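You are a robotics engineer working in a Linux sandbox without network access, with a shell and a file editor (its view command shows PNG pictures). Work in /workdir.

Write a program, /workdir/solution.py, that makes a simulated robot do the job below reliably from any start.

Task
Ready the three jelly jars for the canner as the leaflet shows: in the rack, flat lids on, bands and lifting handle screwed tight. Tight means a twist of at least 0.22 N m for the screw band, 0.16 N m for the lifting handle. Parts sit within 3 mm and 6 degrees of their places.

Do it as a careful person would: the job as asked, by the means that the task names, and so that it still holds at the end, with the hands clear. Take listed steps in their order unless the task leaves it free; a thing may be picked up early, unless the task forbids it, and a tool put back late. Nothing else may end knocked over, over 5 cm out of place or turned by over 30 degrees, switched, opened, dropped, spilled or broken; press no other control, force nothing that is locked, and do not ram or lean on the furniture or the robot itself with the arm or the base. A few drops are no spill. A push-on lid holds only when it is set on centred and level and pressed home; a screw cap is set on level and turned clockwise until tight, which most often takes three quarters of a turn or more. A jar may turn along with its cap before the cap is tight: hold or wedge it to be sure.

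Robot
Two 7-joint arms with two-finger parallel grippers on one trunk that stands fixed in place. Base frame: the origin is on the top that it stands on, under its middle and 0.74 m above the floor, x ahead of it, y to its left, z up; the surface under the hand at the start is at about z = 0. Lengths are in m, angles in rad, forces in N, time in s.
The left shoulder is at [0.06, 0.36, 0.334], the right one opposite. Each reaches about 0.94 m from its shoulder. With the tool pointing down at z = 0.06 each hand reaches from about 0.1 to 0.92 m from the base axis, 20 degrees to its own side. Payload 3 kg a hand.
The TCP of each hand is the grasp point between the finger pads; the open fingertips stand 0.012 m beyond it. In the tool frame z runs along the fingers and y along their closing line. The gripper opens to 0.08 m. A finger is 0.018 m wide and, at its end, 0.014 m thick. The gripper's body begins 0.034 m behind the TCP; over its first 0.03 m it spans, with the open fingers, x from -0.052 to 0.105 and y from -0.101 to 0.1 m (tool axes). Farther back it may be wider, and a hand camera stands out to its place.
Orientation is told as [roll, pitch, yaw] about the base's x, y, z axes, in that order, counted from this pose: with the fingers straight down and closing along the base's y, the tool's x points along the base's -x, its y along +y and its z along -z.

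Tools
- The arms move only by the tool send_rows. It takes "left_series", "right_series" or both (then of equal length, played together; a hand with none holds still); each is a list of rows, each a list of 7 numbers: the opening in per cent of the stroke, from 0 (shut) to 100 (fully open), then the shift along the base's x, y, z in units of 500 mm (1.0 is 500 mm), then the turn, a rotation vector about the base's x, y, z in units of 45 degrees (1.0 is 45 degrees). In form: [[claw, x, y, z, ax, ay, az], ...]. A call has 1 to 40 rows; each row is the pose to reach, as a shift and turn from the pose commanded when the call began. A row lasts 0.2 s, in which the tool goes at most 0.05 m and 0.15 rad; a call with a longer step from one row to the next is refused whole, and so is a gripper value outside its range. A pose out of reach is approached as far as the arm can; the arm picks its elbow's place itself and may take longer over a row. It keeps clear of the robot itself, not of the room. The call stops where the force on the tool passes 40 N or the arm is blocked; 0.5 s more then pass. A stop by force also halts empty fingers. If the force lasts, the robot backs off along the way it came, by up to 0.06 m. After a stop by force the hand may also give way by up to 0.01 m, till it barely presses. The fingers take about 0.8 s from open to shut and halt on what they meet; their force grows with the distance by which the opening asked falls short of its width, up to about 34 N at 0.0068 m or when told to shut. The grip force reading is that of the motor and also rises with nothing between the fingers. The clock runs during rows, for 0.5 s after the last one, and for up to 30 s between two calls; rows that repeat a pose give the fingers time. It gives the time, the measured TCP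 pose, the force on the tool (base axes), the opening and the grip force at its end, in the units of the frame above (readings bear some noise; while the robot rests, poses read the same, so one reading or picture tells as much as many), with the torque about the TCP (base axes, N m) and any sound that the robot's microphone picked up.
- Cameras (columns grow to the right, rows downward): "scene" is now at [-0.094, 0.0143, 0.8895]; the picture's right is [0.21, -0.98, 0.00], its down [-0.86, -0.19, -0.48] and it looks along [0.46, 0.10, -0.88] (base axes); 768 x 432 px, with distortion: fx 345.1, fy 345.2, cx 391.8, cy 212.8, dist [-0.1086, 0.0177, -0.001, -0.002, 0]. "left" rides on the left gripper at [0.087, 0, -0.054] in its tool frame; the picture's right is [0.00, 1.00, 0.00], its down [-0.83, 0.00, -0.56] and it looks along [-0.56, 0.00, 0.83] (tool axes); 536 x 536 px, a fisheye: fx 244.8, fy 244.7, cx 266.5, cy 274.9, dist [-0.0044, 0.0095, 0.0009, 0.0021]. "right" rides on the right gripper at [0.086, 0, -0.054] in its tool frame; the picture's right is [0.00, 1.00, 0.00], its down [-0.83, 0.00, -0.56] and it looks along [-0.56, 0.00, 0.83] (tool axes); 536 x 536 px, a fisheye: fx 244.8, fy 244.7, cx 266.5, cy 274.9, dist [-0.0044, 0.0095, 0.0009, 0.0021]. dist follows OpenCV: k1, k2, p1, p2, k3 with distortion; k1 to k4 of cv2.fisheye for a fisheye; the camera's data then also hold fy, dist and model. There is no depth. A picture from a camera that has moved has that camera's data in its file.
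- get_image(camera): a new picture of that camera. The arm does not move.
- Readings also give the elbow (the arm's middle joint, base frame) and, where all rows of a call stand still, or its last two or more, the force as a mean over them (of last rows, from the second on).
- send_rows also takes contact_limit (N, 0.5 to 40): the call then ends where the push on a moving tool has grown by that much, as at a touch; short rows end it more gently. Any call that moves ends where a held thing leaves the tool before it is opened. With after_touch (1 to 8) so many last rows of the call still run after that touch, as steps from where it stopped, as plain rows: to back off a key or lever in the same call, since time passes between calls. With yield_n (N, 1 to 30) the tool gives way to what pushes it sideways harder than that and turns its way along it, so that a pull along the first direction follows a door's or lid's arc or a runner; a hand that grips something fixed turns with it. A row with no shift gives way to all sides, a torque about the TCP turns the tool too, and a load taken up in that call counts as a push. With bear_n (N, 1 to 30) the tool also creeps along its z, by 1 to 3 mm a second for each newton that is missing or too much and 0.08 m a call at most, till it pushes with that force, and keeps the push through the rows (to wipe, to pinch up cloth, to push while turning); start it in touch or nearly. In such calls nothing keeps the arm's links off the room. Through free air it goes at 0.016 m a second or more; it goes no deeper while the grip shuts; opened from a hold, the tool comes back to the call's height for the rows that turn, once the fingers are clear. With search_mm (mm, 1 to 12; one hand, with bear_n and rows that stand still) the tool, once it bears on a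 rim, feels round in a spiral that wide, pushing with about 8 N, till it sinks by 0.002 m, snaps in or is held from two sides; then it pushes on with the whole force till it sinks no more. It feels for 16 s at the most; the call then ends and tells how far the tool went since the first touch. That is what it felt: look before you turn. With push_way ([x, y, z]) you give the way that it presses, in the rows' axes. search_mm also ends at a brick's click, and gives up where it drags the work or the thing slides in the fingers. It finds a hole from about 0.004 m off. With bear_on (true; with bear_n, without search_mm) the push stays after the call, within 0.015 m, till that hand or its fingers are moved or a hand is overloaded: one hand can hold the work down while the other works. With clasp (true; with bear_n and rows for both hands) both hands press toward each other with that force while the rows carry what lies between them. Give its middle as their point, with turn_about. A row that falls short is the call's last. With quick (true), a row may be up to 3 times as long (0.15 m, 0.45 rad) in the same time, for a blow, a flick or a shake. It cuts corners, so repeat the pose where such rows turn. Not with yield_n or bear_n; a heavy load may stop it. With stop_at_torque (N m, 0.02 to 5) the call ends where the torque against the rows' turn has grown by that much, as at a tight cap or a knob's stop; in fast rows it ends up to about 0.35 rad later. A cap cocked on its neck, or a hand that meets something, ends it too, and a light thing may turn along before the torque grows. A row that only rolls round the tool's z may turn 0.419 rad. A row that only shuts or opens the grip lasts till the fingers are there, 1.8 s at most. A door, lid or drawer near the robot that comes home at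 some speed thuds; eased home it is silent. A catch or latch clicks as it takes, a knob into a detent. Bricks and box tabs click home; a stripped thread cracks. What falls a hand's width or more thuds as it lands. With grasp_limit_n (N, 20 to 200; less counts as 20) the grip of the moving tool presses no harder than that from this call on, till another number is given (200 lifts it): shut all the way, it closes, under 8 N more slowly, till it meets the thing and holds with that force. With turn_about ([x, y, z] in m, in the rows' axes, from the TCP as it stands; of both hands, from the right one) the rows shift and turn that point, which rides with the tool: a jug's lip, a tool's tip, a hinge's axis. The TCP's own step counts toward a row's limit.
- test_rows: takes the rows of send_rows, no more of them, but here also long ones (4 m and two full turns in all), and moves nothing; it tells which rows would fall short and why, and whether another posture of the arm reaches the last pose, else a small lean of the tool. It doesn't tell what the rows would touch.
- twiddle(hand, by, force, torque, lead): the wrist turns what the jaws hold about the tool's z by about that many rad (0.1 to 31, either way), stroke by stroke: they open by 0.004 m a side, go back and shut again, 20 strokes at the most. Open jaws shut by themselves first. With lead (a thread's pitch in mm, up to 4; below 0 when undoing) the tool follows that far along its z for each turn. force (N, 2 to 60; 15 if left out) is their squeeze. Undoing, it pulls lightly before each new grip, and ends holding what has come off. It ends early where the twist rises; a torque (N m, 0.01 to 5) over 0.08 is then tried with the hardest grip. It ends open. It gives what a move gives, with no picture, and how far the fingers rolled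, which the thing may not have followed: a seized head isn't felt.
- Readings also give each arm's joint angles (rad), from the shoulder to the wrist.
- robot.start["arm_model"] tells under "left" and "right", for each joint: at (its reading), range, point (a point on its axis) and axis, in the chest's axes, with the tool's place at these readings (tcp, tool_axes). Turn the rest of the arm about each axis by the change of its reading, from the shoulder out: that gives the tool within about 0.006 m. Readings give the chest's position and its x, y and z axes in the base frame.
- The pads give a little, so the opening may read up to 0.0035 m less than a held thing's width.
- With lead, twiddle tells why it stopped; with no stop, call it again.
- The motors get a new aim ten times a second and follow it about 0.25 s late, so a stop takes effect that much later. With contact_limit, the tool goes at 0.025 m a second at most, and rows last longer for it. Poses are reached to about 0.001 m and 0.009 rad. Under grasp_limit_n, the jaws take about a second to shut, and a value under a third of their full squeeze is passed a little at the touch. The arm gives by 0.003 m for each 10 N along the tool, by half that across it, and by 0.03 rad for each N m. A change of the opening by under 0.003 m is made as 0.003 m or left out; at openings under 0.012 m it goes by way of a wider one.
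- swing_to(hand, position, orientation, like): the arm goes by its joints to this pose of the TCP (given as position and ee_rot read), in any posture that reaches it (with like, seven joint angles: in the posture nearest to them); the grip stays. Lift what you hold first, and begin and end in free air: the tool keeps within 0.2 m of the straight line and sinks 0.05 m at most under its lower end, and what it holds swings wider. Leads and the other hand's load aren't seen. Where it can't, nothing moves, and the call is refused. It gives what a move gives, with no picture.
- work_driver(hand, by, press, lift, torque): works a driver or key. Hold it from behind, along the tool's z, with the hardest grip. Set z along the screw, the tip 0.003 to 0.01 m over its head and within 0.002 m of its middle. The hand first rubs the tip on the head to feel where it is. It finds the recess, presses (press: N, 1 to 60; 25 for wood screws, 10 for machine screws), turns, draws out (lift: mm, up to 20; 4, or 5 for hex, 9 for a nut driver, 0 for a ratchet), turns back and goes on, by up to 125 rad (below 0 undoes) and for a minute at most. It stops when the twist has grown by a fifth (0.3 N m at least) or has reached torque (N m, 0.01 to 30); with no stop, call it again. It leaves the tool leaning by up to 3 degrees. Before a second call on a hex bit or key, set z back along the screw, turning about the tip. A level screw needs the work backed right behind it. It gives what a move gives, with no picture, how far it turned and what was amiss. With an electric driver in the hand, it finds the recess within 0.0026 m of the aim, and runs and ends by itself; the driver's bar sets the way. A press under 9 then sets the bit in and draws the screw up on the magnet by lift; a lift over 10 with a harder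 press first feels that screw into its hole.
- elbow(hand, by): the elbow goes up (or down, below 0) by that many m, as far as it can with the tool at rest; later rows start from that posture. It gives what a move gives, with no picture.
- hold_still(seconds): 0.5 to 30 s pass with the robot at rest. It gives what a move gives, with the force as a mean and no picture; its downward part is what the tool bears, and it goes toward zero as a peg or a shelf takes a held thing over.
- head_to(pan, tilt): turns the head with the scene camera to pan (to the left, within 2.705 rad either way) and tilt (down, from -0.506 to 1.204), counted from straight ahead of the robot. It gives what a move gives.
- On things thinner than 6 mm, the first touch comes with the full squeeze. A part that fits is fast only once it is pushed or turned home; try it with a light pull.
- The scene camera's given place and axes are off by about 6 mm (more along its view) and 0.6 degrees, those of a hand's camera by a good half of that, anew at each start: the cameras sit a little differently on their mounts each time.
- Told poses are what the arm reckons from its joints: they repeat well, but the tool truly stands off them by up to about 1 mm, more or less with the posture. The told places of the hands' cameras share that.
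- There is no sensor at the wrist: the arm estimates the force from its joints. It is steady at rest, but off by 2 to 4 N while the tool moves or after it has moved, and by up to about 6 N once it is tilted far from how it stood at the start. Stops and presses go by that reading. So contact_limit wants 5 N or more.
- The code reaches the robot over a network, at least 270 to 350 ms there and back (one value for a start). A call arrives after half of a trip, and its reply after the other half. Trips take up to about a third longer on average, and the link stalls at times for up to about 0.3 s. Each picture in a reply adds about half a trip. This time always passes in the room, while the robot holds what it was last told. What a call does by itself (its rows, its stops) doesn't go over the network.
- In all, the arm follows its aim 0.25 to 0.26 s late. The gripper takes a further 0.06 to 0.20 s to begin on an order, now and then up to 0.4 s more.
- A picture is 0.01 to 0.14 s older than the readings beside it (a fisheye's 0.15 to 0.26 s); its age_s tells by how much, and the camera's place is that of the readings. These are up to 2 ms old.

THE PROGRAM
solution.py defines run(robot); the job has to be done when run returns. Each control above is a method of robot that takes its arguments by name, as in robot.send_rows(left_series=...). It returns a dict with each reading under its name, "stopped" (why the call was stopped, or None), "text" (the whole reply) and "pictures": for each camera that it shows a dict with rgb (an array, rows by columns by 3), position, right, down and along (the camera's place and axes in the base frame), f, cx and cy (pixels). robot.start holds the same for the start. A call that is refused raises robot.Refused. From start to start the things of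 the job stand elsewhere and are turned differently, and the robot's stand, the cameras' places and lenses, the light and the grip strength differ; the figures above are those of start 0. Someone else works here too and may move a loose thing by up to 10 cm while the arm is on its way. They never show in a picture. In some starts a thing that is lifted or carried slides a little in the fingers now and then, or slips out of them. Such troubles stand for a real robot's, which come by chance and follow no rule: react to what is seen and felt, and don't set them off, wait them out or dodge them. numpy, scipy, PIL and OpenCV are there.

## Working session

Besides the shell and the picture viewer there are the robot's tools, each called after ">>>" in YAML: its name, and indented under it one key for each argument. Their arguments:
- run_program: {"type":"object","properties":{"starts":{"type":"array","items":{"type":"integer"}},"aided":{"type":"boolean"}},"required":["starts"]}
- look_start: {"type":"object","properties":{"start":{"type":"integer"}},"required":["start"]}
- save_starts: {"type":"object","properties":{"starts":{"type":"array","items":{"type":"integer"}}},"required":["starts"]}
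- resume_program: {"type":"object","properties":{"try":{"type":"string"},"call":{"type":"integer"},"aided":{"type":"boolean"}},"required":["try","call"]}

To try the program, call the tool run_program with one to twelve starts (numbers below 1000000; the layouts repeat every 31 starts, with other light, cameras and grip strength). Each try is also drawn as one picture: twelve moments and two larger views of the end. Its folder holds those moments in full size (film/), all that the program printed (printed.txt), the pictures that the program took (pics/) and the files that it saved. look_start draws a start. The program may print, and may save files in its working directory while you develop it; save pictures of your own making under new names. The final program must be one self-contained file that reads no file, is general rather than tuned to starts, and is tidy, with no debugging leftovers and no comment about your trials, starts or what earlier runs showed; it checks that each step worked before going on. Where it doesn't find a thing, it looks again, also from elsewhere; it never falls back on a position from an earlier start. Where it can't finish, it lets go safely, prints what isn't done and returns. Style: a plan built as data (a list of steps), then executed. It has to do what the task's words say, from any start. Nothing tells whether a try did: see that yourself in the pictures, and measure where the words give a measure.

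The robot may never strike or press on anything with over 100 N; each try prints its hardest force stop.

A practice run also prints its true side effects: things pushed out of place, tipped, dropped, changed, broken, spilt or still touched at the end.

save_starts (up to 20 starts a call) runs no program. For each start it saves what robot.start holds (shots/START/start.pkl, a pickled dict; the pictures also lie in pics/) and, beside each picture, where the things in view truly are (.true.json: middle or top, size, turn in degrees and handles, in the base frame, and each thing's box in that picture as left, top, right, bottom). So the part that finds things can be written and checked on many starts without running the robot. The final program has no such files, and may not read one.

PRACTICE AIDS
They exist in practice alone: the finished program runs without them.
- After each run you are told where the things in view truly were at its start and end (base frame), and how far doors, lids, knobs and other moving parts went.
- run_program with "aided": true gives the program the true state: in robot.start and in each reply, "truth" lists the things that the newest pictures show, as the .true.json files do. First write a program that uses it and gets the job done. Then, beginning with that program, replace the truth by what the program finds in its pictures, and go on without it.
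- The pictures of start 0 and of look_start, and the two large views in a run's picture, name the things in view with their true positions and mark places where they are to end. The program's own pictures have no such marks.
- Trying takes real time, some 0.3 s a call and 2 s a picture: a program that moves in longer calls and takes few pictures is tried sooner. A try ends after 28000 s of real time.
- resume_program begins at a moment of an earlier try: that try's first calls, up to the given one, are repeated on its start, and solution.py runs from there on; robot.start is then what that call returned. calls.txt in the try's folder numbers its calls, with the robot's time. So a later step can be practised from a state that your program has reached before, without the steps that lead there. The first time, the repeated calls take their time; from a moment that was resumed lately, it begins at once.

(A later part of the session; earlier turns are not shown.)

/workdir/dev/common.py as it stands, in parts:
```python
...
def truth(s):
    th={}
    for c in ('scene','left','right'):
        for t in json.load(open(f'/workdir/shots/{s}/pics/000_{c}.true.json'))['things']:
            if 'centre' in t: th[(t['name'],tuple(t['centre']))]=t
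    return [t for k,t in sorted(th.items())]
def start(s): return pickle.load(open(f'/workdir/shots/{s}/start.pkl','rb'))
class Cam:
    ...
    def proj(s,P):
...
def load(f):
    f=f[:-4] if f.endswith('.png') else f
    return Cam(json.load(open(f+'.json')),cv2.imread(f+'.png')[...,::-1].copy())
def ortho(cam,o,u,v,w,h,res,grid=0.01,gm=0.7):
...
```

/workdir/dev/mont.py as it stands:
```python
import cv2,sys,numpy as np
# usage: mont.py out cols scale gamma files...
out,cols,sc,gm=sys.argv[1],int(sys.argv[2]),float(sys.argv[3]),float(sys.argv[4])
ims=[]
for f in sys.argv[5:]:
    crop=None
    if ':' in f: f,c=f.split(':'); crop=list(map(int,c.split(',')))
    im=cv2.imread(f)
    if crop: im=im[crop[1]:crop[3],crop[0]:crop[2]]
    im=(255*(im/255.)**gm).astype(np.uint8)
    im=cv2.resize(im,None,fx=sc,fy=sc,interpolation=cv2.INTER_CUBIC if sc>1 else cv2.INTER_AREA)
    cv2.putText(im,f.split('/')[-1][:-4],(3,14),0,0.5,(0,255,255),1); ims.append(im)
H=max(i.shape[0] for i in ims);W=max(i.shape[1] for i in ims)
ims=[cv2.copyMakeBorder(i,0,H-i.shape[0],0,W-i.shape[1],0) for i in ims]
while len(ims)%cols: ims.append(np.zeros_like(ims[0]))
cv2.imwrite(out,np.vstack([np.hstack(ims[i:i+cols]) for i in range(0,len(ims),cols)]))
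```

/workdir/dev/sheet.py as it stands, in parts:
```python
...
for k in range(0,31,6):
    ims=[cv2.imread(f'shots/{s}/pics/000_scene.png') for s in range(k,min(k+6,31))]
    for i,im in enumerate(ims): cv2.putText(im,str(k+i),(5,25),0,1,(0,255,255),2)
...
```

```bash
cd /workdir; python3 -c "
import pickle,json,numpy as np
s=pickle.load(open('shots/1/start.pkl','rb'))
for k,v in s.items():
    if k=='pictures':
        for c,p in v.items(): print(c,{a:(b if a!='rgb' else b.shape) for a,b in p.items()})
    elif k=='text': print(len(v))
    else: print(k,v)
"; cat shots/1/pics/000_scene.true.json | head -c 3500
```

```text
stopped None
725
clock 0.0
left_position [0.6167, -0.0505, 0.2815]
left_ee_rot [0.0, 0.002, 0.0]
left_force [0.0, 0.0, 0.0]
left_ft_torque [0.0, 0.0, 0.0]
left_grip_width 0.0799
left_grip_force 0.1
left_joint angles [0.576, 0.487, 0.073, 1.517, -0.037, 1.14, 0.656]
left_elbow [0.242, 0.235, 0.5749]
right_position [0.3955, -0.4913, 0.2654]
right_ee_rot [-0.003, 0.0, 0.002]
right_force [0.0, 0.0, 0.0]
right_ft_torque [0.0, 0.0, 0.0]
right_grip_width 0.0799
right_grip_force 0.0
right_joint angles [-0.438, -0.496, 0.068, 2.751, 0.038, 0.885, -0.405]
right_elbow [-0.0079, -0.3219, 0.6511]
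chest position [0.0, -0.0001, 0.3339]
chest axes [[1.0, 0.0, 0.0], [0.0, 1.0, 0.0], [0.0, 0.0, 1.0]]
head pan, tilt [-0.201, 1.103]
scene {'position': array([-0.0958, -0.0131,  0.8877]), 'right': array([-0.199, -0.98 ,  0.   ]), 'down': array([-0.8747,  0.1776, -0.4509]), 'along': array([ 0.4419, -0.0897, -0.8926]), 'f': 379.9, 'cx': 391.8, 'cy': 212.8, 'fy': 380.0, 'dist': array([-0.1086,  0.0177, -0.001 , -0.002 ,  0.    ]), 'model': 'radial', 'age_s': 0.025, 'rgb': (432, 768, 3)}
right {'position': array([ 0.3091, -0.4928,  0.3187]), 'right': array([-0.0016,  1.    , -0.0044]), 'down': array([0.8263, 0.0038, 0.5632]), 'along': array([ 0.5632, -0.0027, -0.8263]), 'f': 244.8, 'cx': 266.5, 'cy': 274.9, 'fy': 244.7, 'dist': array([-0.0044,  0.0095,  0.0009,  0.0021]), 'model': 'fisheye', 'age_s': 0.188, 'rgb': (536, 536, 3)}
left {'position': array([ 0.5313, -0.0509,  0.3362]), 'right': array([-0.    ,  1.    , -0.0023]), 'down': array([0.8271, 0.0013, 0.5621]), 'along': array([ 0.5621, -0.0019, -0.8271]), 'f': 244.8, 'cx': 266.5, 'cy': 274.9, 'fy': 244.7, 'dist': array([-0.0044,  0.0095,  0.0009,  0.0021]), 'model': 'fisheye', 'age_s': 0.242, 'rgb': (536, 536, 3)}
arm_model {'left': {'at': [0.57596, 0.48764, 0.07348, 1.51652, -0.03683, 1.13935, 0.65712], 'range': [[-2.86234, 2.86234], [-1.72788, 1.72788], [-2.86234, 2.86234], [0.10472, 3.03687], [-2.86234, 2.86234], [-0.57596, 3.12414], [-3.64774, 2.07694]], 'point': [[0.06, 0.36, 0.0], [0.06, 0.36, 0.0], [0.1842, 0.2794, 0.2792], [0.2418, 0.2347, 0.2407], [0.5473, 0.0032, 0.1548], [0.5473, 0.0032, 0.1548], [0.6169, -0.0505, 0.0477]], 'axis': [[0.0, 0.0, -1.0], [0.5446, 0.8387, 0.0], [-0.3929, 0.2552, -0.8835], [0.5975, 0.8011, -0.0344], [-0.7193, 0.5544, 0.4187], [0.6102, 0.7923, -0.0009], [0.001, 0.0004, 1.0]], 'slides':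 [False, False, False, False, False, False, False], 'tcp': [0.6168, -0.0506, -0.0523], 'tool_axes': [[-1.0, -0.0008, 0.001], [-0.0008, 1.0, -0.0004], [-0.001, -0.0004, -1.0]]}, 'right': {'at': [-0.43843, -0.49602, 0.06842, 2.75064, 0.03892, 0.88506, -0.40509], 'range': [[-2.86234, 2.86234], [-1.72788, 1.72788], [-2.86234, 2.86234], [0.10472, 3.03687], [-2.86234, 2.86234], [-0.57596, 3.12414], [-3.64774, 2.07694]], 'point': [[0.06, -0.36, 0.0], [0.06, -0.36, 0.0], [-0.0762, -0.2962, 0.278], [-0.0082, -0.3218, 0.3171], [0.3145, -0.4563, 0.1382], [0.3145, -0.4563, 0.1382], [0.3955, -0.4911, 0.0313]], 'axis': [[0.0, 0.0, 1.0], [0.4245, 0.9054, 0.0], [-0.4309, 0.202, 0.8795], [0.369, 0.9288, -0.0326], [0.7122, -0.3051, -0.6322], [0.392, 0.92, -0.0024], [0.0003, -0.0028, -1.0]], 'slides': [False, False, False, False, False, False, False], 'tcp': [0.3955, -0.4913, -0.0687], 'tool_axes': [[-1.0, -0.0023, -0.0003], [-0.0023, 1.0, -0.0028], [0.0003, -0.0028, -1.0]]}}
{"time_s": 0.0, "things": [{"name": "canning rack", "centre": [0.352, -0.11, 0.013], "size": [0.172, 0.172, 0.026], "yaw": -90.0, "tilt": 0, "foot_top_z": [0.0, 0.026], "box": [354, 175, 420, 236]}, {"name": "currant jelly jar", "centre": [0.261, 0.164, 0.031], "size": [0.054, 0.054, 0.062], "yaw": -151.0, "tilt": 0, "foot_top_z": [0.0, 0.062], "box": [270, 239, 297, 267]}, {"name": "flat lid", "centre": [0.287, -0.287, 0.029], "size": [0.049, 0.049, 0.005], "yaw": -100.0, "tilt": 0, "foot_top_z": [0.027, 0.032], "box": [451, 200, 471, 218]}, {"name": "currant jelly jar", "centre": [0.273, 0.046, 0.043], "size": [0.054, 0.054, 0.062], "yaw": 49.0, "tilt": 0, "foot_top_z": [0.012, 0.074], "box": [318, 223, 343, 253]}, {"name": "flat lid", "centre": [0.374, -0.303, 0.029], "size": [0.049, 0.049, 0.005], "yaw": -100.0, "tilt":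 0, "foot_top_z": [0.027, 0.032], "box": [448, 171, 466, 188]}, {"name": "currant jelly jar", "centre": [0.424, 0.204, 0.027], "size": [0.054, 0.054, 0.062], "yaw": -1.0, "tilt": 90, "foot_top_z": [-0.004, 0.058], "box": [248, 185, 277, 209]}, {"name": "flat lid", "centre": [0.46, -0.319, 0.029], "size": [0.049, 0.049, 0.005], "yaw": -100.0, "tilt": 0, "foot_top_z": [0.027, 0.032], "box": [445, 145, 462, 160]}, {"name": "lifting handle", "centre": [0.524, 0.063, 0.013], "size": [0.034, 0.032, 0.12], "yaw": 170.0, "tilt": 85, "foot_top_z": [-0.011, 0.036], "box": [291, 152, 335, 165]}, {"name": "screw band", "centre": [0.25, -0.405, 0.02], "size": [0.056, 0.056, 0.015], "yaw": -100.0, "tilt": 0, "foot_top_z": [0.012, 0.027], "box": [496, 205, 506, 222]}, {"name": "screw band", "centre": [0.344, -0.418, 0.02], "size": [0.056, 0.056, 0.015], "yaw": -105.0, "tilt": 0, "foot_top_z": [0.012, 0.027], "box": [490, 174, 511, 195]}, {"name": "screw band", "centre": [0.445, -0.404, 0.02], "size": [0.056, 0.056, 0.015], "yaw": -100.0, "tilt": 0, "foot_top_z": [0.012, 0.027], "box": [473, 145, 494, 164]}, {"name": "canning leaflet", "centre": [0.636, -0.11, 0.133], "size": [0.42, 0.193, 0.265], "yaw": -89.0, "tilt": 0, "foot_top_z": [0.0, 0.265], "box": [271, 24, 445, 159]}, {"name": "lid board", "centre": [0.366, -0.346, 0.014], "size": [0.17, 0.26, 0.027], "yaw": -100.0, "tilt": 0, "foot_top_z": [0.0, 0.027], "box": [436, 144, 506, 229]}, {"name": "yellow t-shirt", "centre": [0.537, -0.585, 0.006], "corners": [[0.7, -0.492, 0.003], [0.375, -0.489, 0.009], [0.371, -0.709, 0.002], [0.703, -0.709, 0.002]], "top_z": 0.019, "own_corners": [[0.371, -0.709, 0.002], [0.703, -0.709, 0.002], [0.605, -0.606, 0.005], [0.468, -0.601, 0.005]], "lies_open": 0.51, "neck": [0.537, -0.685, 0.006], "box":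 [482, 82, 587, 175]}, {"name": "jar board", "centre": [0.363, 0.085, 0.02], "size": [0.1, 0.3, 0.04], "yaw": -89.0, "tilt": 0, "foot_top_z": [0.0, 0.04], "box": [286, 161, 342, 273]}]}
```

```bash
cd /workdir; python3 -c "
import sys; sys.path.insert(0,'dev')
from common import *
for s in range(31):
    T=truth(s)
    st=start(s)
    r=[t for t in T if 'rack' in t['name']][0]
    f=lambda n:' '.join('(%.2f,%.2f,%d|%d,y%d)'%(t['centre'][0],t['centre'][1],t['centre'][2]*1000,t['tilt'],t['yaw']) for t in T if t['name'].endswith(n))
    g=lambda n:' '.join('(%.2f,%.2f,%d|%d)'%(t['centre'][0],t['centre'][1],t['centre'][2]*1000,t['tilt']) for t in T if t['name'].endswith(n))
    print(s,'R',r['centre'][:2],'J',f('jar'),'H',f('handle'),'B',g('band'))
"
```

```text
0 R [0.352, 0.09] J (0.19,0.35,31|0,y-110) (0.32,0.29,43|0,y-170) (0.42,0.28,43|0,y-93) H (0.50,0.27,72|0,y-93) B (0.22,-0.20,20|0) (0.32,-0.21,20|0) (0.47,-0.19,20|0)
1 R [0.352, -0.11] J (0.26,0.16,31|0,y-151) (0.27,0.05,43|0,y49) (0.42,0.20,27|90,y-1) H (0.52,0.06,13|85,y170) B (0.25,-0.41,20|0) (0.34,-0.42,20|0) (0.45,-0.40,20|0)
2 R [0.352, 0.19] J (0.23,0.47,31|0,y44) (0.41,0.44,43|0,y30) (0.43,0.29,27|90,y-171) H (0.32,0.42,24|85,y-115) B (0.26,-0.12,19|26) (0.34,-0.09,20|0) (0.43,-0.10,20|0)
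3 R [0.352, 0.19] J (0.23,0.50,27|88,y6) (0.33,0.46,37|18,y-110) (0.42,0.32,38|21,y-40) H (0.40,0.43,21|80,y32) B (0.27,-0.07,20|0) (0.36,-0.09,20|0) (0.47,-0.07,20|0)
4 R [0.352, 0.19] J (0.22,0.47,31|0,y-115) (0.33,0.51,27|88,y14) (0.42,0.50,26|92,y-170) H (0.51,0.44,19|78,y-60) B (0.26,-0.12,18|24) (0.35,-0.07,20|0) (0.48,-0.09,16|17)
5 R [0.352, -0.06] J (0.23,0.15,43|0,y-123) (0.33,0.14,43|0,y-90) (0.45,0.25,27|90,y-174) H (0.45,0.07,19|78,y-146) B (0.21,-0.33,17|21) (0.35,-0.32,20|0) (0.42,-0.33,20|0)
6 R [0.352, 0.19] J (0.33,0.41,43|0,y38) (0.47,0.34,38|22,y-151) H (0.50,0.52,12|85,y93) B (0.24,-0.14,16|19) (0.35,-0.10,20|0) (0.48,-0.14,15|15)
7 R [0.352, -0.01] J (0.26,0.29,31|0,y169) (0.28,0.18,43|0,y47) (0.42,0.22,43|0,y-11) H (0.50,0.25,13|84,y65) B (0.23,-0.33,16|20) (0.35,-0.29,20|0) (0.44,-0.34,16|18)
8 R [0.352, 0.19] J (0.22,0.47,31|0,y111) (0.33,0.39,43|0,y-90) (0.41,0.39,43|0,y-90) H (0.45,0.45,19|92,y-125) B (0.23,-0.11,16|18) (0.36,-0.09,20|0) (0.46,-0.14,17|21)
9 R [0.302, -0.06] J (0.14,0.14,38|22,y127) (0.25,0.15,43|0,y-165) (0.36,0.12,43|0,y-91) H (0.45,0.08,20|93,y136) B (0.23,-0.39,16|19) (0.31,-0.34,20|0) (0.42,-0.39,17|20)
10 R [0.352, 0.19] J (0.22,0.49,31|0,y-165) (0.33,0.38,43|0,y-90) (0.41,0.38,43|0,y-90) H (0.41,0.44,19|92,y-137) B (0.24,-0.09,20|0) (0.34,-0.09,20|0) (0.47,-0.08,20|0)
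11 R [0.352, -0.06] J (0.19,0.17,31|0,y-100) (0.34,0.14,43|0,y-93) (0.42,0.14,43|0,y-93) H (0.50,0.18,19|93,y-147) B (0.28,-0.35,20|0) (0.36,-0.36,20|0) (0.47,-0.38,20|0)
12 R [0.352, -0.11] J (0.17,0.11,31|0,y-75) (0.41,0.09,43|0,y-90) (0.50,0.16,37|19,y21) H (0.22,0.03,19|78,y164) B (0.28,-0.44,20|0) (0.37,-0.41,20|0) (0.45,-0.44,20|0)
13 R [0.352, -0.11] J (0.21,0.13,43|0,y126) (0.31,0.04,43|0,y-89) (0.47,0.02,38|21,y-46) H (0.49,0.13,20|94,y-128) B (0.26,-0.39,20|0) (0.35,-0.39,20|0) (0.49,-0.43,14|14)
14 R [0.352, 0.19] J (0.23,0.49,27|90,y-173) (0.33,0.34,43|0,y110) (0.42,0.36,43|0,y-66) H (0.35,0.44,19|93,y156) B (0.22,-0.09,20|0) (0.30,-0.12,20|0) (0.49,-0.08,16|18)
15 R [0.352, -0.11] J (0.18,0.11,36|15,y-143) (0.33,0.09,43|0,y-90) (0.42,0.02,37|19,y124) H (0.39,0.20,12|85,y84) B (0.26,-0.44,20|0) (0.37,-0.43,20|0) (0.49,-0.44,20|0)
16 R [0.352, -0.11] J (0.20,0.10,38|21,y165) (0.30,0.06,43|0,y147) (0.42,0.09,43|0,y-87) H (0.50,0.14,20|94,y92) B (0.25,-0.38,20|0) (0.35,-0.44,17|20) (0.48,-0.41,16|19)
17 R [0.352, 0.19] J (0.27,0.48,31|0,y-1) (0.33,0.36,43|0,y-65) (0.41,0.39,43|0,y-90) H (0.50,0.43,20|94,y-137) B (0.22,-0.15,14|13) (0.38,-0.11,20|0) (0.49,-0.12,20|0)
18 R [0.352, -0.01] J (0.15,0.15,27|90,y-85) (0.32,0.26,38|21,y101) (0.41,0.19,43|0,y-90) H (0.49,0.13,19|78,y-143) B (0.25,-0.33,20|0) (0.36,-0.33,20|0) (0.44,-0.31,20|0)
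19 R [0.352, 0.19] J (0.23,0.47,37|16,y-25) (0.33,0.39,43|0,y-90) (0.42,0.32,37|18,y-167) H (0.43,0.41,23|83,y31) B (0.21,-0.08,17|21) (0.35,-0.11,20|0) (0.43,-0.10,20|0)
20 R [0.352, 0.19] J (0.22,0.48,31|0,y-115) (0.33,0.39,43|0,y-90) (0.41,0.39,43|0,y-90) H (0.46,0.42,19|90,y-23) B (0.24,-0.13,15|16) (0.36,-0.14,17|21) (0.48,-0.10,20|0)
21 R [0.352, -0.06] J (0.25,0.17,43|0,y171) (0.34,0.16,43|0,y-145) (0.51,0.21,37|19,y-83) H (0.41,0.09,18|92,y-74) B (0.27,-0.38,20|0) (0.36,-0.39,17|22) (0.48,-0.34,19|25)
22 R [0.352, -0.11] J (0.24,0.12,43|0,y169) (0.34,0.11,43|0,y-84) (0.43,0.10,43|0,y-2) H (0.58,0.16,12|85,y-178) B (0.26,-0.42,16|19) (0.37,-0.41,20|0) (0.48,-0.40,20|0)
23 R [0.352, -0.01] J (0.24,0.18,43|0,y-89) (0.33,0.18,43|0,y-89) (0.41,0.18,43|0,y-89) H (0.50,0.24,19|92,y54) B (0.24,-0.28,20|0) (0.34,-0.33,20|0) (0.48,-0.31,16|18)
24 R [0.352, -0.11] J (0.19,0.10,37|19,y-8) (0.28,0.10,43|0,y-60) (0.41,0.05,43|0,y-81) H (0.36,0.15,19|78,y-1) B (0.25,-0.44,14|15) (0.39,-0.43,20|0) (0.47,-0.43,20|0)
25 R [0.352, 0.19] J (0.34,0.41,43|0,y-91) (0.43,0.44,43|0,y-5) H (0.51,0.46,19|84,y30) B (0.22,-0.07,20|0) (0.34,-0.07,20|0) (0.48,-0.11,14|14)
26 R [0.352, -0.11] J (0.19,0.12,31|0,y141) (0.28,0.06,43|0,y122) (0.42,0.06,43|0,y90) H (0.38,0.13,19|93,y135) B (0.24,-0.39,20|0) (0.36,-0.40,20|0) (0.47,-0.43,20|0)
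27 R [0.352, 0.19] J (0.31,0.50,26|92,y8) (0.41,0.39,43|0,y-90) H (0.32,0.35,21|81,y-155) B (0.22,-0.13,14|14) (0.32,-0.13,16|19) (0.49,-0.10,15|17)
28 R [0.352, -0.01] J (0.23,0.18,43|0,y142) (0.33,0.21,43|0,y-88) (0.41,0.21,43|0,y-88) H (0.42,0.29,12|85,y83) B (0.24,-0.28,20|0) (0.36,-0.29,20|0) (0.47,-0.34,16|18)
29 R [0.352, -0.11] J (0.21,0.16,31|0,y58) (0.30,0.08,43|0,y70) (0.41,0.08,43|0,y-90) H (0.49,0.08,72|0,y-90) B (0.27,-0.43,20|2) (0.38,-0.40,20|0) (0.48,-0.40,20|0)
30 R [0.352, -0.11] J (0.22,0.11,43|0,y-33) (0.33,0.09,43|0,y-90) (0.41,0.09,43|0,y-90) H (0.49,0.04,20|78,y-136) B (0.25,-0.44,16|19) (0.36,-0.43,20|0) (0.48,-0.44,16|19)
```

View /workdir/dev/sheet0.png

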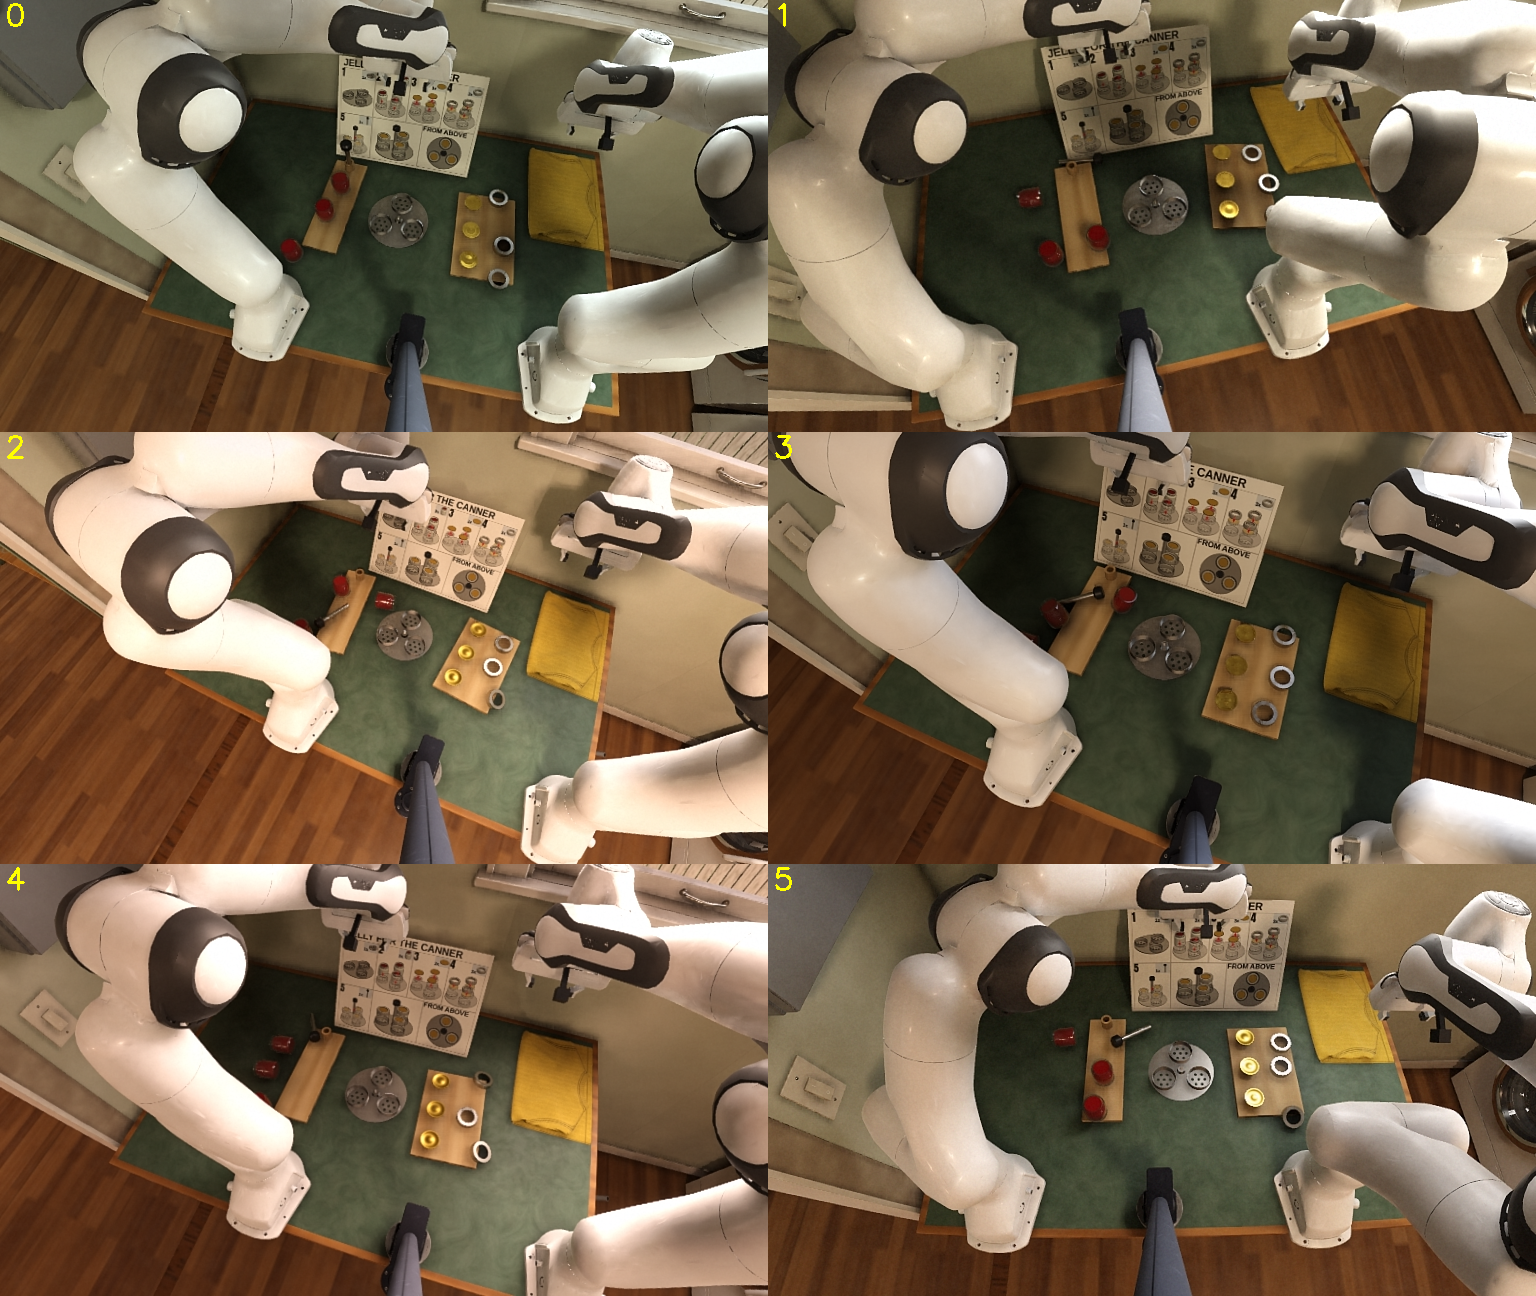

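```bash
cd /workdir; python3 dev/mont.py dev/a.png 3 1 0.7 runs/003_start0/pics/006_left.png runs/003_start0/pics/013_left.png runs/003_start0/pics/021_right.png runs/004_start0/pics/025_left.png runs/004_start0/pics/044_left.png runs/013_start0/pics/252_left.png; ls runs/005_start0/pics/*.png | tr '\n' ' '
```

```text
runs/005_start0/pics/000_left.png runs/005_start0/pics/000_right.png runs/005_start0/pics/000_scene.png runs/005_start0/pics/011_left.png runs/005_start0/pics/016_left.png runs/005_start0/pics/028_left.png runs/005_start0/pics/033_left.png runs/005_start0/pics/040_right.png runs/005_start0/pics/043_right.png runs/005_start0/pics/047_right.png runs/005_start0/pics/050_right.png runs/005_start0/pics/053_right.png runs/005_start0/pics/060_right.png runs/005_start0/pics/062_right.png runs/005_start0/pics/067_right.png runs/005_start0/pics/069_right.png runs/005_start0/pics/073_right.png runs/005_start0/pics/079_right.png runs/005_start0/pics/082_right.png runs/005_start0/pics/087_right.png runs/005_start0/pics/089_right.png runs/005_start0/pics/092_right.png runs/005_start0/pics/095_right.png runs/005_start0/pics/098_right.png runs/005_start0/pics/101_right.png runs/005_start0/pics/104_right.png runs/005_start0/pics/107_right.png 
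```

View /workdir/dev/a.png

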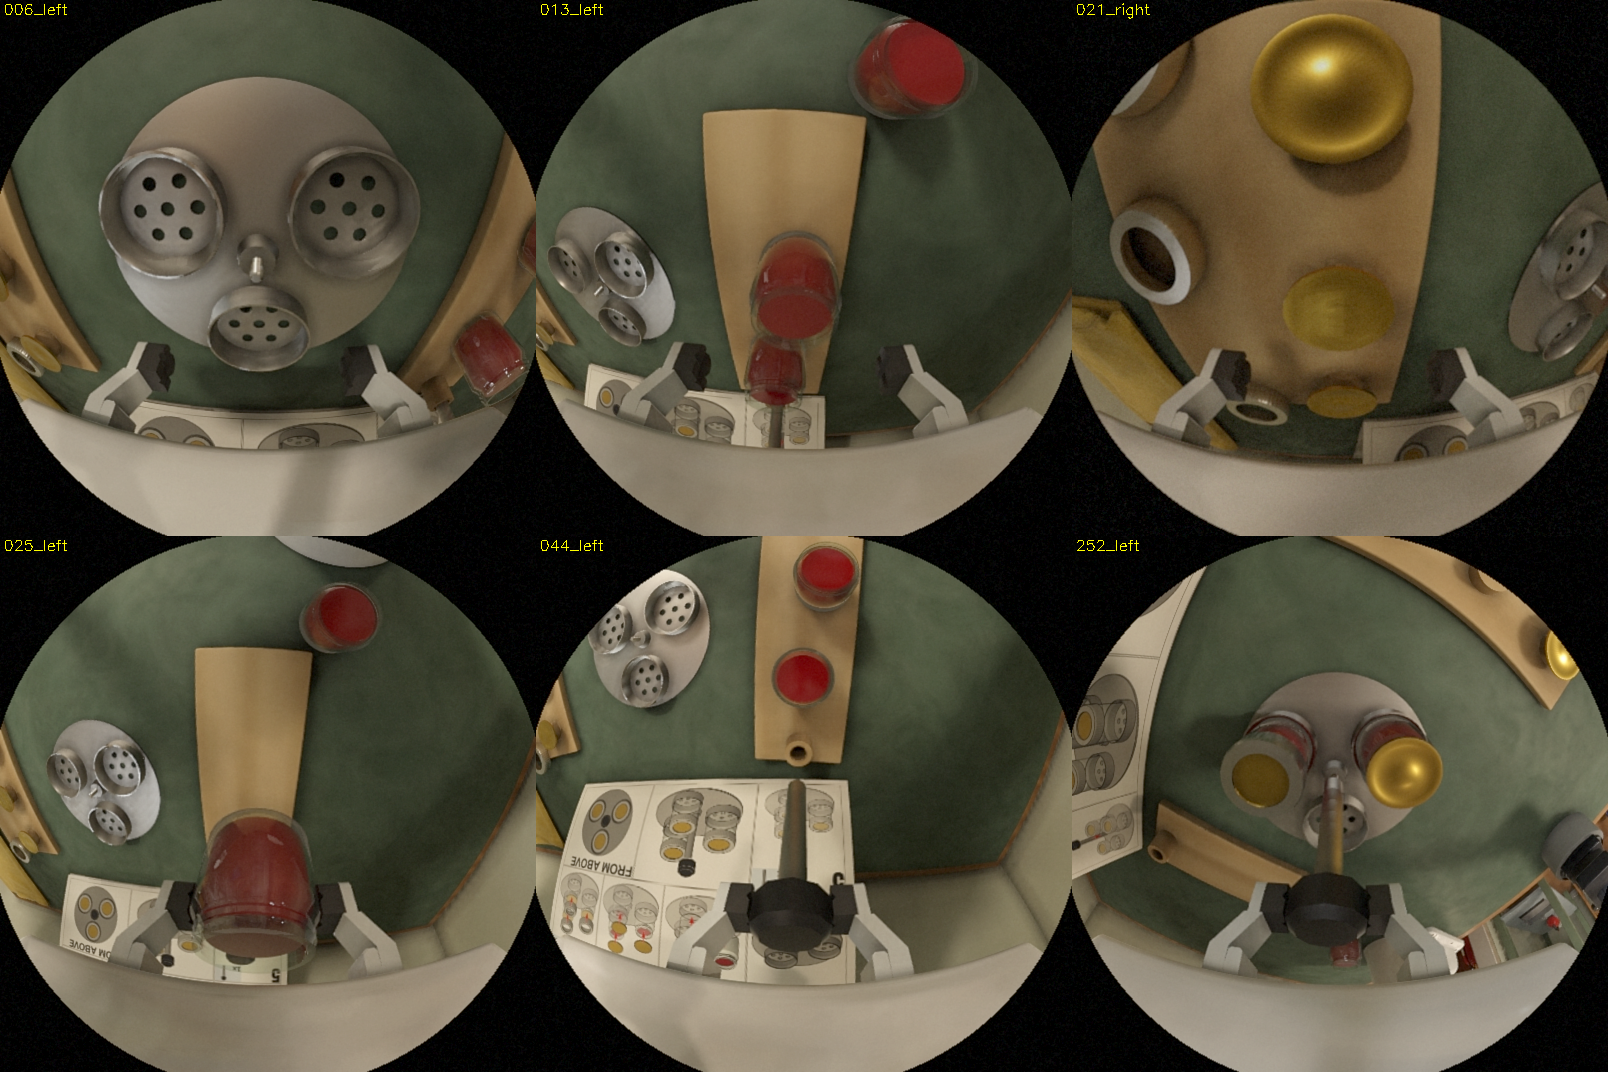

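```bash
cd /workdir; cat > dev/t1.py <<'E'
import sys; sys.path.insert(0,'dev')
from common import *
ims=[]
for s in (0,1,2,5,9,12):
    c=load(f'shots/{s}/pics/000_scene.png')
    im=ortho(c,(0.35,0,0),(0,-1,0),(1,0,0),2.1,1.3,0.004,grid=0.1)
    cv2.putText(im,str(s),(3,14),0,0.5,(0,255,255),1); ims.append(im)
cv2.imwrite('dev/a.png',np.vstack([np.hstack(ims[i:i+3]) for i in (0,3)]))
for s in range(31):
    T=truth(s); f=lambda n:[t for t in T if t['name'].endswith(n)][0]
    print(s,f('rack')['centre'][:2],'leaf',f('leaflet')['centre'][:2],f('leaflet')['yaw'],'jb',f('jar board')['centre'][:2],f('jar board')['yaw'],'lb',f('lid board')['centre'][:2],f('lid board')['yaw'],set(t['name'] for t in T)-{'canning rack','currant jelly jar','flat lid','lifting handle','screw band','canning leaflet','lid board','jar board','yellow t-shirt'})
E
python3 dev/t1.py
```

```text
0 [0.352, 0.09] leaf [0.638, 0.119] -91.0 jb [0.367, 0.278] -93.0 lb [0.349, -0.159] -89.0 set()
1 [0.352, -0.11] leaf [0.636, -0.11] -89.0 jb [0.363, 0.085] -89.0 lb [0.366, -0.346] -100.0 set()
2 [0.352, 0.19] leaf [0.629, 0.187] -91.0 jb [0.361, 0.395] -85.0 lb [0.35, -0.045] -97.0 set()
3 [0.352, 0.19] leaf [0.625, 0.249] -90.0 jb [0.362, 0.39] -90.0 lb [0.352, -0.026] -88.0 set()
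4 [0.352, 0.19] leaf [0.641, 0.18] -90.0 jb [0.362, 0.39] -90.0 lb [0.344, -0.024] -86.0 set()
5 [0.352, -0.06] leaf [0.64, -0.137] -90.0 jb [0.362, 0.14] -90.0 lb [0.35, -0.279] -89.0 set()Traceback (most recent call last):
  File "/workdir/dev/t1.py", line 11, in <module>
    print(s,f('rack')['centre'][:2],'leaf',f('leaflet')['centre'][:2],f('leaflet')['yaw'],'jb',f('jar board')['centre'][:2],f('jar board')['yaw'],'lb',f('lid board')['centre'][:2],f('lid board')['yaw'],set(t['name'] for t in T)-{'canning rack','currant jelly jar','flat lid','lifting handle','screw band','canning leaflet','lid board','jar board','yellow t-shirt'})
                                                                                               ~^^^^^^^^^^^^^
  File "/workdir/dev/t1.py", line 10, in <lambda>
    T=truth(s); f=lambda n:[t for t in T if t['name'].endswith(n)][0]
                           ~~~~~~~~~~~~~~~~~~~~~~~~~~~~~~~~~~~~~~~^^^
IndexError: list index out of range
```

View /workdir/dev/a.png

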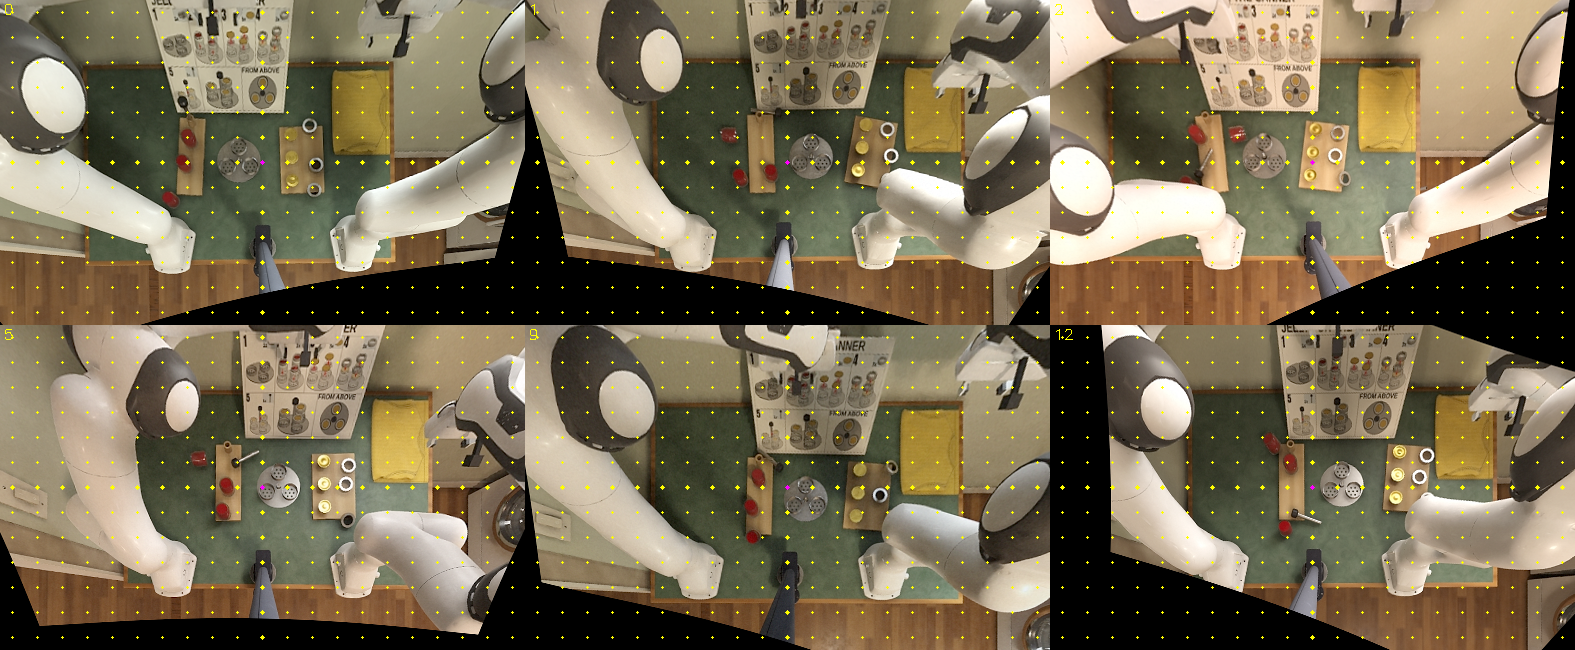

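```bash
cd /workdir; python3 dev/mont.py dev/a.png 4 1.0 0.7 shots/0/pics/000_scene.png:0,0,384,432 shots/4/pics/000_scene.png:0,0,384,432 shots/5/pics/000_scene.png:0,0,384,432 shots/11/pics/000_scene.png:0,0,384,432 shots/7/pics/000_scene.png:0,0,384,432 shots/8/pics/000_scene.png:0,0,384,432 shots/13/pics/000_scene.png:0,0,384,432 shots/10/pics/000_scene.png:0,0,384,432; python3 -c "
import sys; sys.path.insert(0,'dev')
from common import *
for s in range(31):
    T=truth(s); f=lambda n:([t for t in T if t['name'].endswith(n)]+[dict(centre=[0,0,0],yaw=0)])[0]
    r=np.array(f('rack')['centre'][:2]); d=lambda n:(np.round(np.array(f(n)['centre'][:2])-r,3).tolist(),f(n)['yaw'])
    st=start(s)
    print(s,d('leaflet'),d('jar board'),d('lid board'),st['left_position'],st['right_position'])
"
```

```text
0 ([0.286, 0.029], -91.0) ([0.015, 0.188], -93.0) ([-0.003, -0.249], -89.0) [0.5529, 0.1133, 0.3212] [0.5731, -0.3602, 0.2406]
1 ([0.284, 0.0], -89.0) ([0.011, 0.195], -89.0) ([0.014, -0.236], -100.0) [0.6167, -0.0505, 0.2815] [0.3955, -0.4913, 0.2654]
2 ([0.277, -0.003], -91.0) ([0.009, 0.205], -85.0) ([-0.002, -0.235], -97.0) [0.4599, 0.2896, 0.3257] [0.5806, -0.1917, 0.2765]
3 ([0.273, 0.059], -90.0) ([0.01, 0.2], -90.0) ([0.0, -0.216], -88.0) [0.5499, 0.3174, 0.2855] [0.4847, -0.1807, 0.3129]
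4 ([0.289, -0.01], -90.0) ([0.01, 0.2], -90.0) ([-0.008, -0.214], -86.0) [0.5842, 0.2809, 0.3175] [0.5614, -0.1625, 0.3276]
5 ([0.288, -0.077], -90.0) ([0.01, 0.2], -90.0) ([-0.002, -0.219], -89.0) [0.6152, -0.1061, 0.2494] [0.3291, -0.5058, 0.2878]
6 ([0.28, 0.0], -90.0) ([-0.352, -0.19], 0) ([0.0, -0.244], -92.0) [0.637, 0.2442, 0.3435] [0.5251, -0.198, 0.3429]
7 ([0.271, -0.082], -88.0) ([0.01, 0.2], -90.0) ([-0.006, -0.237], -85.0) [0.5506, -0.1016, 0.2851] [0.3781, -0.5549, 0.2508]
8 ([0.283, 0.045], -88.0) ([0.01, 0.2], -90.0) ([0.013, -0.234], -94.0) [0.5267, 0.2593, 0.2908] [0.5855, -0.2459, 0.2357]
9 ([0.277, -0.024], -91.0) ([0.011, 0.182], -91.0) ([0.009, -0.241], -95.0) [0.5409, -0.0202, 0.2432] [0.4206, -0.4761, 0.3345]
10 ([0.281, -0.061], -92.0) ([0.007, 0.188], -90.0) ([0.011, -0.233], -92.0) [0.5668, 0.3571, 0.2873] [0.5712, -0.1801, 0.2405]
11 ([0.276, -0.013], -93.0) ([0.017, 0.201], -93.0) ([0.019, -0.254], -92.0) [0.6179, -0.0255, 0.3443] [0.4187, -0.5252, 0.2561]
12 ([0.28, 0.0], -90.0) ([0.01, 0.2], -90.0) ([0.019, -0.256], -95.0) [0.5559, -0.0623, 0.3226] [0.4221, -0.5224, 0.2468]
13 ([0.28, 0.0], -90.0) ([0.01, 0.2], -90.0) ([0.0, -0.235], -90.0) [0.6552, -0.0796, 0.2559] [0.4489, -0.4997, 0.3103]
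14 ([0.278, 0.047], -89.0) ([0.009, 0.196], -87.0) ([0.0, -0.235], -90.0) [0.5156, 0.2435, 0.3109] [0.5909, -0.1375, 0.2437]
15 ([0.281, -0.001], -88.0) ([0.01, 0.2], -90.0) ([0.021, -0.277], -89.0) [0.601, -0.0624, 0.2919] [0.3675, -0.4599, 0.2437]
16 ([0.28, 0.0], -90.0) ([0.016, 0.198], -87.0) ([-0.009, -0.236], -90.0) [0.6158, -0.0735, 0.2758] [0.4346, -0.5433, 0.2897]
17 ([0.28, 0.0], -90.0) ([0.01, 0.2], -90.0) ([0.018, -0.248], -91.0) [0.5771, 0.2795, 0.2939] [0.6257, -0.233, 0.2696]
18 ([0.28, 0.0], -90.0) ([0.01, 0.2], -90.0) ([0.008, -0.249], -99.0) [0.5639, -0.0375, 0.3401] [0.3812, -0.4224, 0.2668]
19 ([0.288, 0.005], -88.0) ([0.01, 0.2], -90.0) ([0.0, -0.236], -101.0) [0.5154, 0.2666, 0.2883] [0.6304, -0.1711, 0.3217]
20 ([0.292, -0.064], -91.0) ([0.01, 0.2], -90.0) ([0.011, -0.234], -89.0) [0.5092, 0.2612, 0.329] [0.4966, -0.1859, 0.2437]
21 ([0.288, -0.028], -89.0) ([0.01, 0.2], -90.0) ([0.0, -0.235], -90.0) [0.5683, -0.1025, 0.3047] [0.3543, -0.4252, 0.2752]
22 ([0.288, -0.016], -88.0) ([0.01, 0.2], -90.0) ([0.026, -0.234], -94.0) [0.5695, -0.1141, 0.2384] [0.4408, -0.4779, 0.345]
23 ([0.284, -0.003], -89.0) ([0.011, 0.192], -89.0) ([-0.008, -0.244], -92.0) [0.485, -0.0203, 0.2931] [0.4554, -0.4939, 0.3154]
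24 ([0.278, -0.022], -91.0) ([0.01, 0.2], -90.0) ([0.025, -0.244], -88.0) [0.5721, -0.0891, 0.2917] [0.4653, -0.512, 0.3447]
25 ([0.286, 0.014], -91.0) ([0.02, 0.219], -91.0) ([-0.013, -0.221], -86.0) [0.5262, 0.3294, 0.2914] [0.6037, -0.1411, 0.3397]
26 ([0.28, 0.0], -90.0) ([0.014, 0.199], -93.0) ([0.01, -0.243], -97.0) [0.6304, -0.0099, 0.264] [0.3873, -0.5373, 0.2931]
27 ([0.279, 0.091], -91.0) ([0.01, 0.2], -90.0) ([-0.003, -0.227], -88.0) [0.555, 0.2514, 0.3251] [0.5935, -0.2046, 0.2408]
28 ([0.273, 0.016], -90.0) ([0.009, 0.218], -88.0) ([0.013, -0.234], -92.0) [0.4849, 0.0004, 0.2943] [0.4755, -0.5025, 0.3189]
29 ([0.28, 0.0], -90.0) ([0.01, 0.192], -90.0) ([0.03, -0.246], -89.0) [0.6417, -0.0244, 0.3105] [0.4021, -0.5148, 0.3372]
30 ([0.287, -0.009], -92.0) ([0.01, 0.2], -90.0) ([0.011, -0.245], -90.0) [0.4839, -0.0316, 0.3431] [0.4632, -0.4865, 0.3019]
```

View /workdir/dev/a.png

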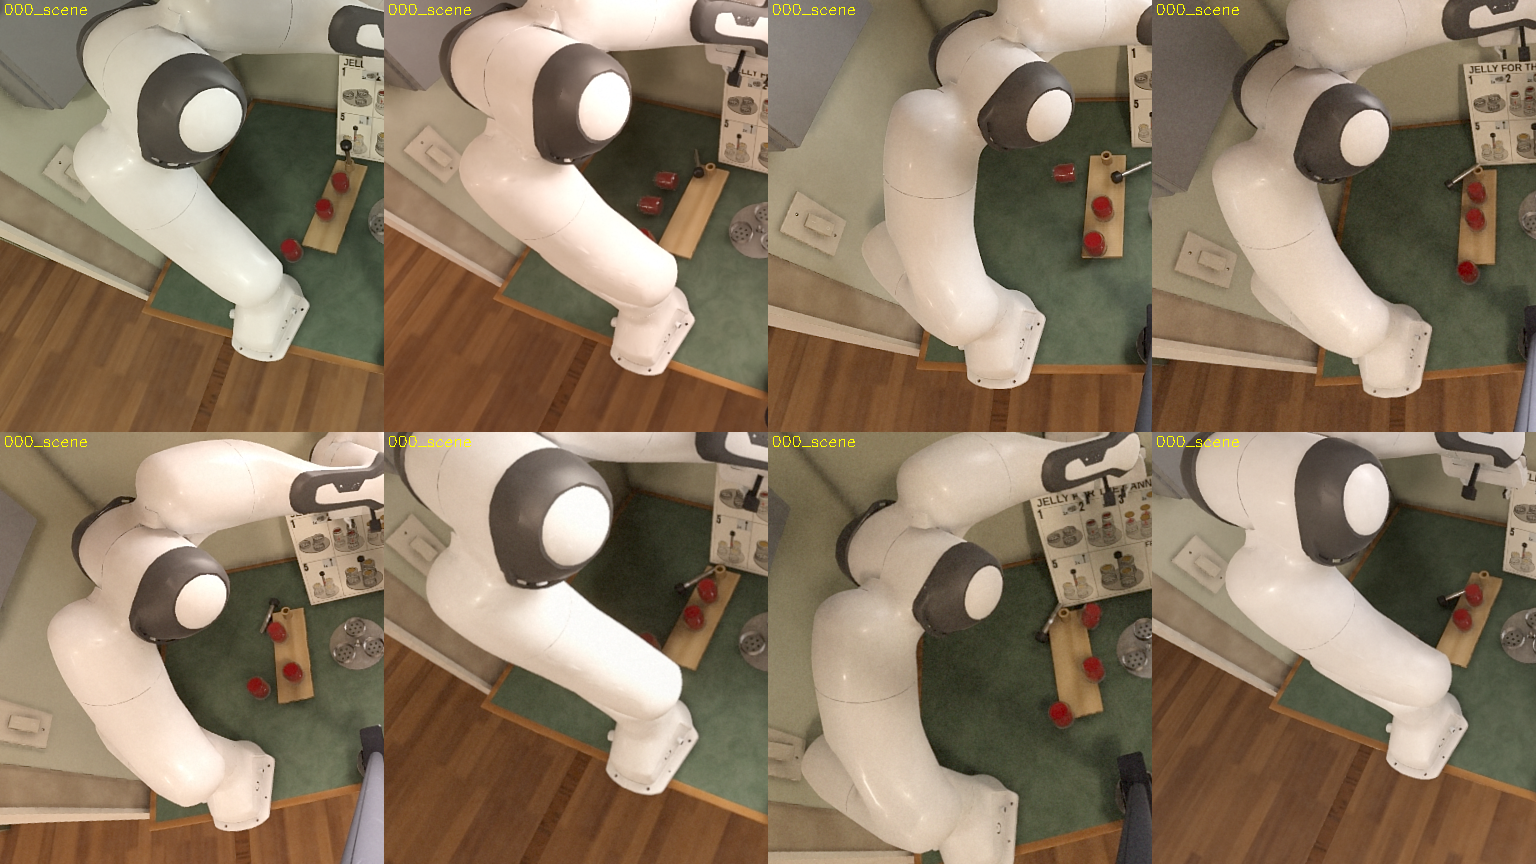

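```bash
cd /workdir; cat > dev/t1.py <<'E'
import sys; sys.path.insert(0,'dev')
from common import *
from scipy.optimize import least_squares
def tri(obs):
    C={s:load(f'shots/{s}/pics/000_scene.png') for s in obs}
    O={s:np.array([t for t in truth(s) if 'rack' in t['name']][0]['centre'][:2]+[0]) for s in obs}
    r=least_squares(lambda p:np.concatenate([C[s].proj(p+O[s])-obs[s] for s in obs]),[0,0.6,0.3])
    print(r.x.round(3),r.fun.round(1))
tri({4:(53,155),5:(43,223),11:(52,260),8:(36,108),10:(51,131),7:(20,290)})
tri({0:(62,108),4:(47,96),5:(29,148),11:(35,196)})
tri({5:(100,22),7:(36,88)})
tri({0:(143,310),4:(111,297),5:(150,367),11:(164,383),7:(149,398),8:(98,275),10:(120,283)})
tri({0:(148,295),4:(112,285),5:(150,353),11:(164,372),7:(149,384),8:(100,268)})
E
python3 dev/t1.py
```

```text
[-0.211  0.628  0.365] [ 4.2 -3.8  0.1  4.3 -2.  -3.5  0.   2.8 -5.6  3.2  1.6 -3.6]
[-0.185  0.512  0.529] [ 5.   2.9 -2.6 -5.2  0.8  7.5 -2.6 -6. ]
[0.034 0.475 0.558] [-0.2 -3.2  0.7  3.4]
[-0.409  0.617 -0.009] [ 1.8  0.9  5.2  0.2 -0.8  4.7 -3.   1.7  3.6 -3.3  0.1 -1.7 -5.7 -3.3]
[-0.384  0.576  0.058] [-1.9  4.3  4.9 -0.1  1.   5.3 -2.3 -0.   1.5 -1.2 -1.  -8.1]
```

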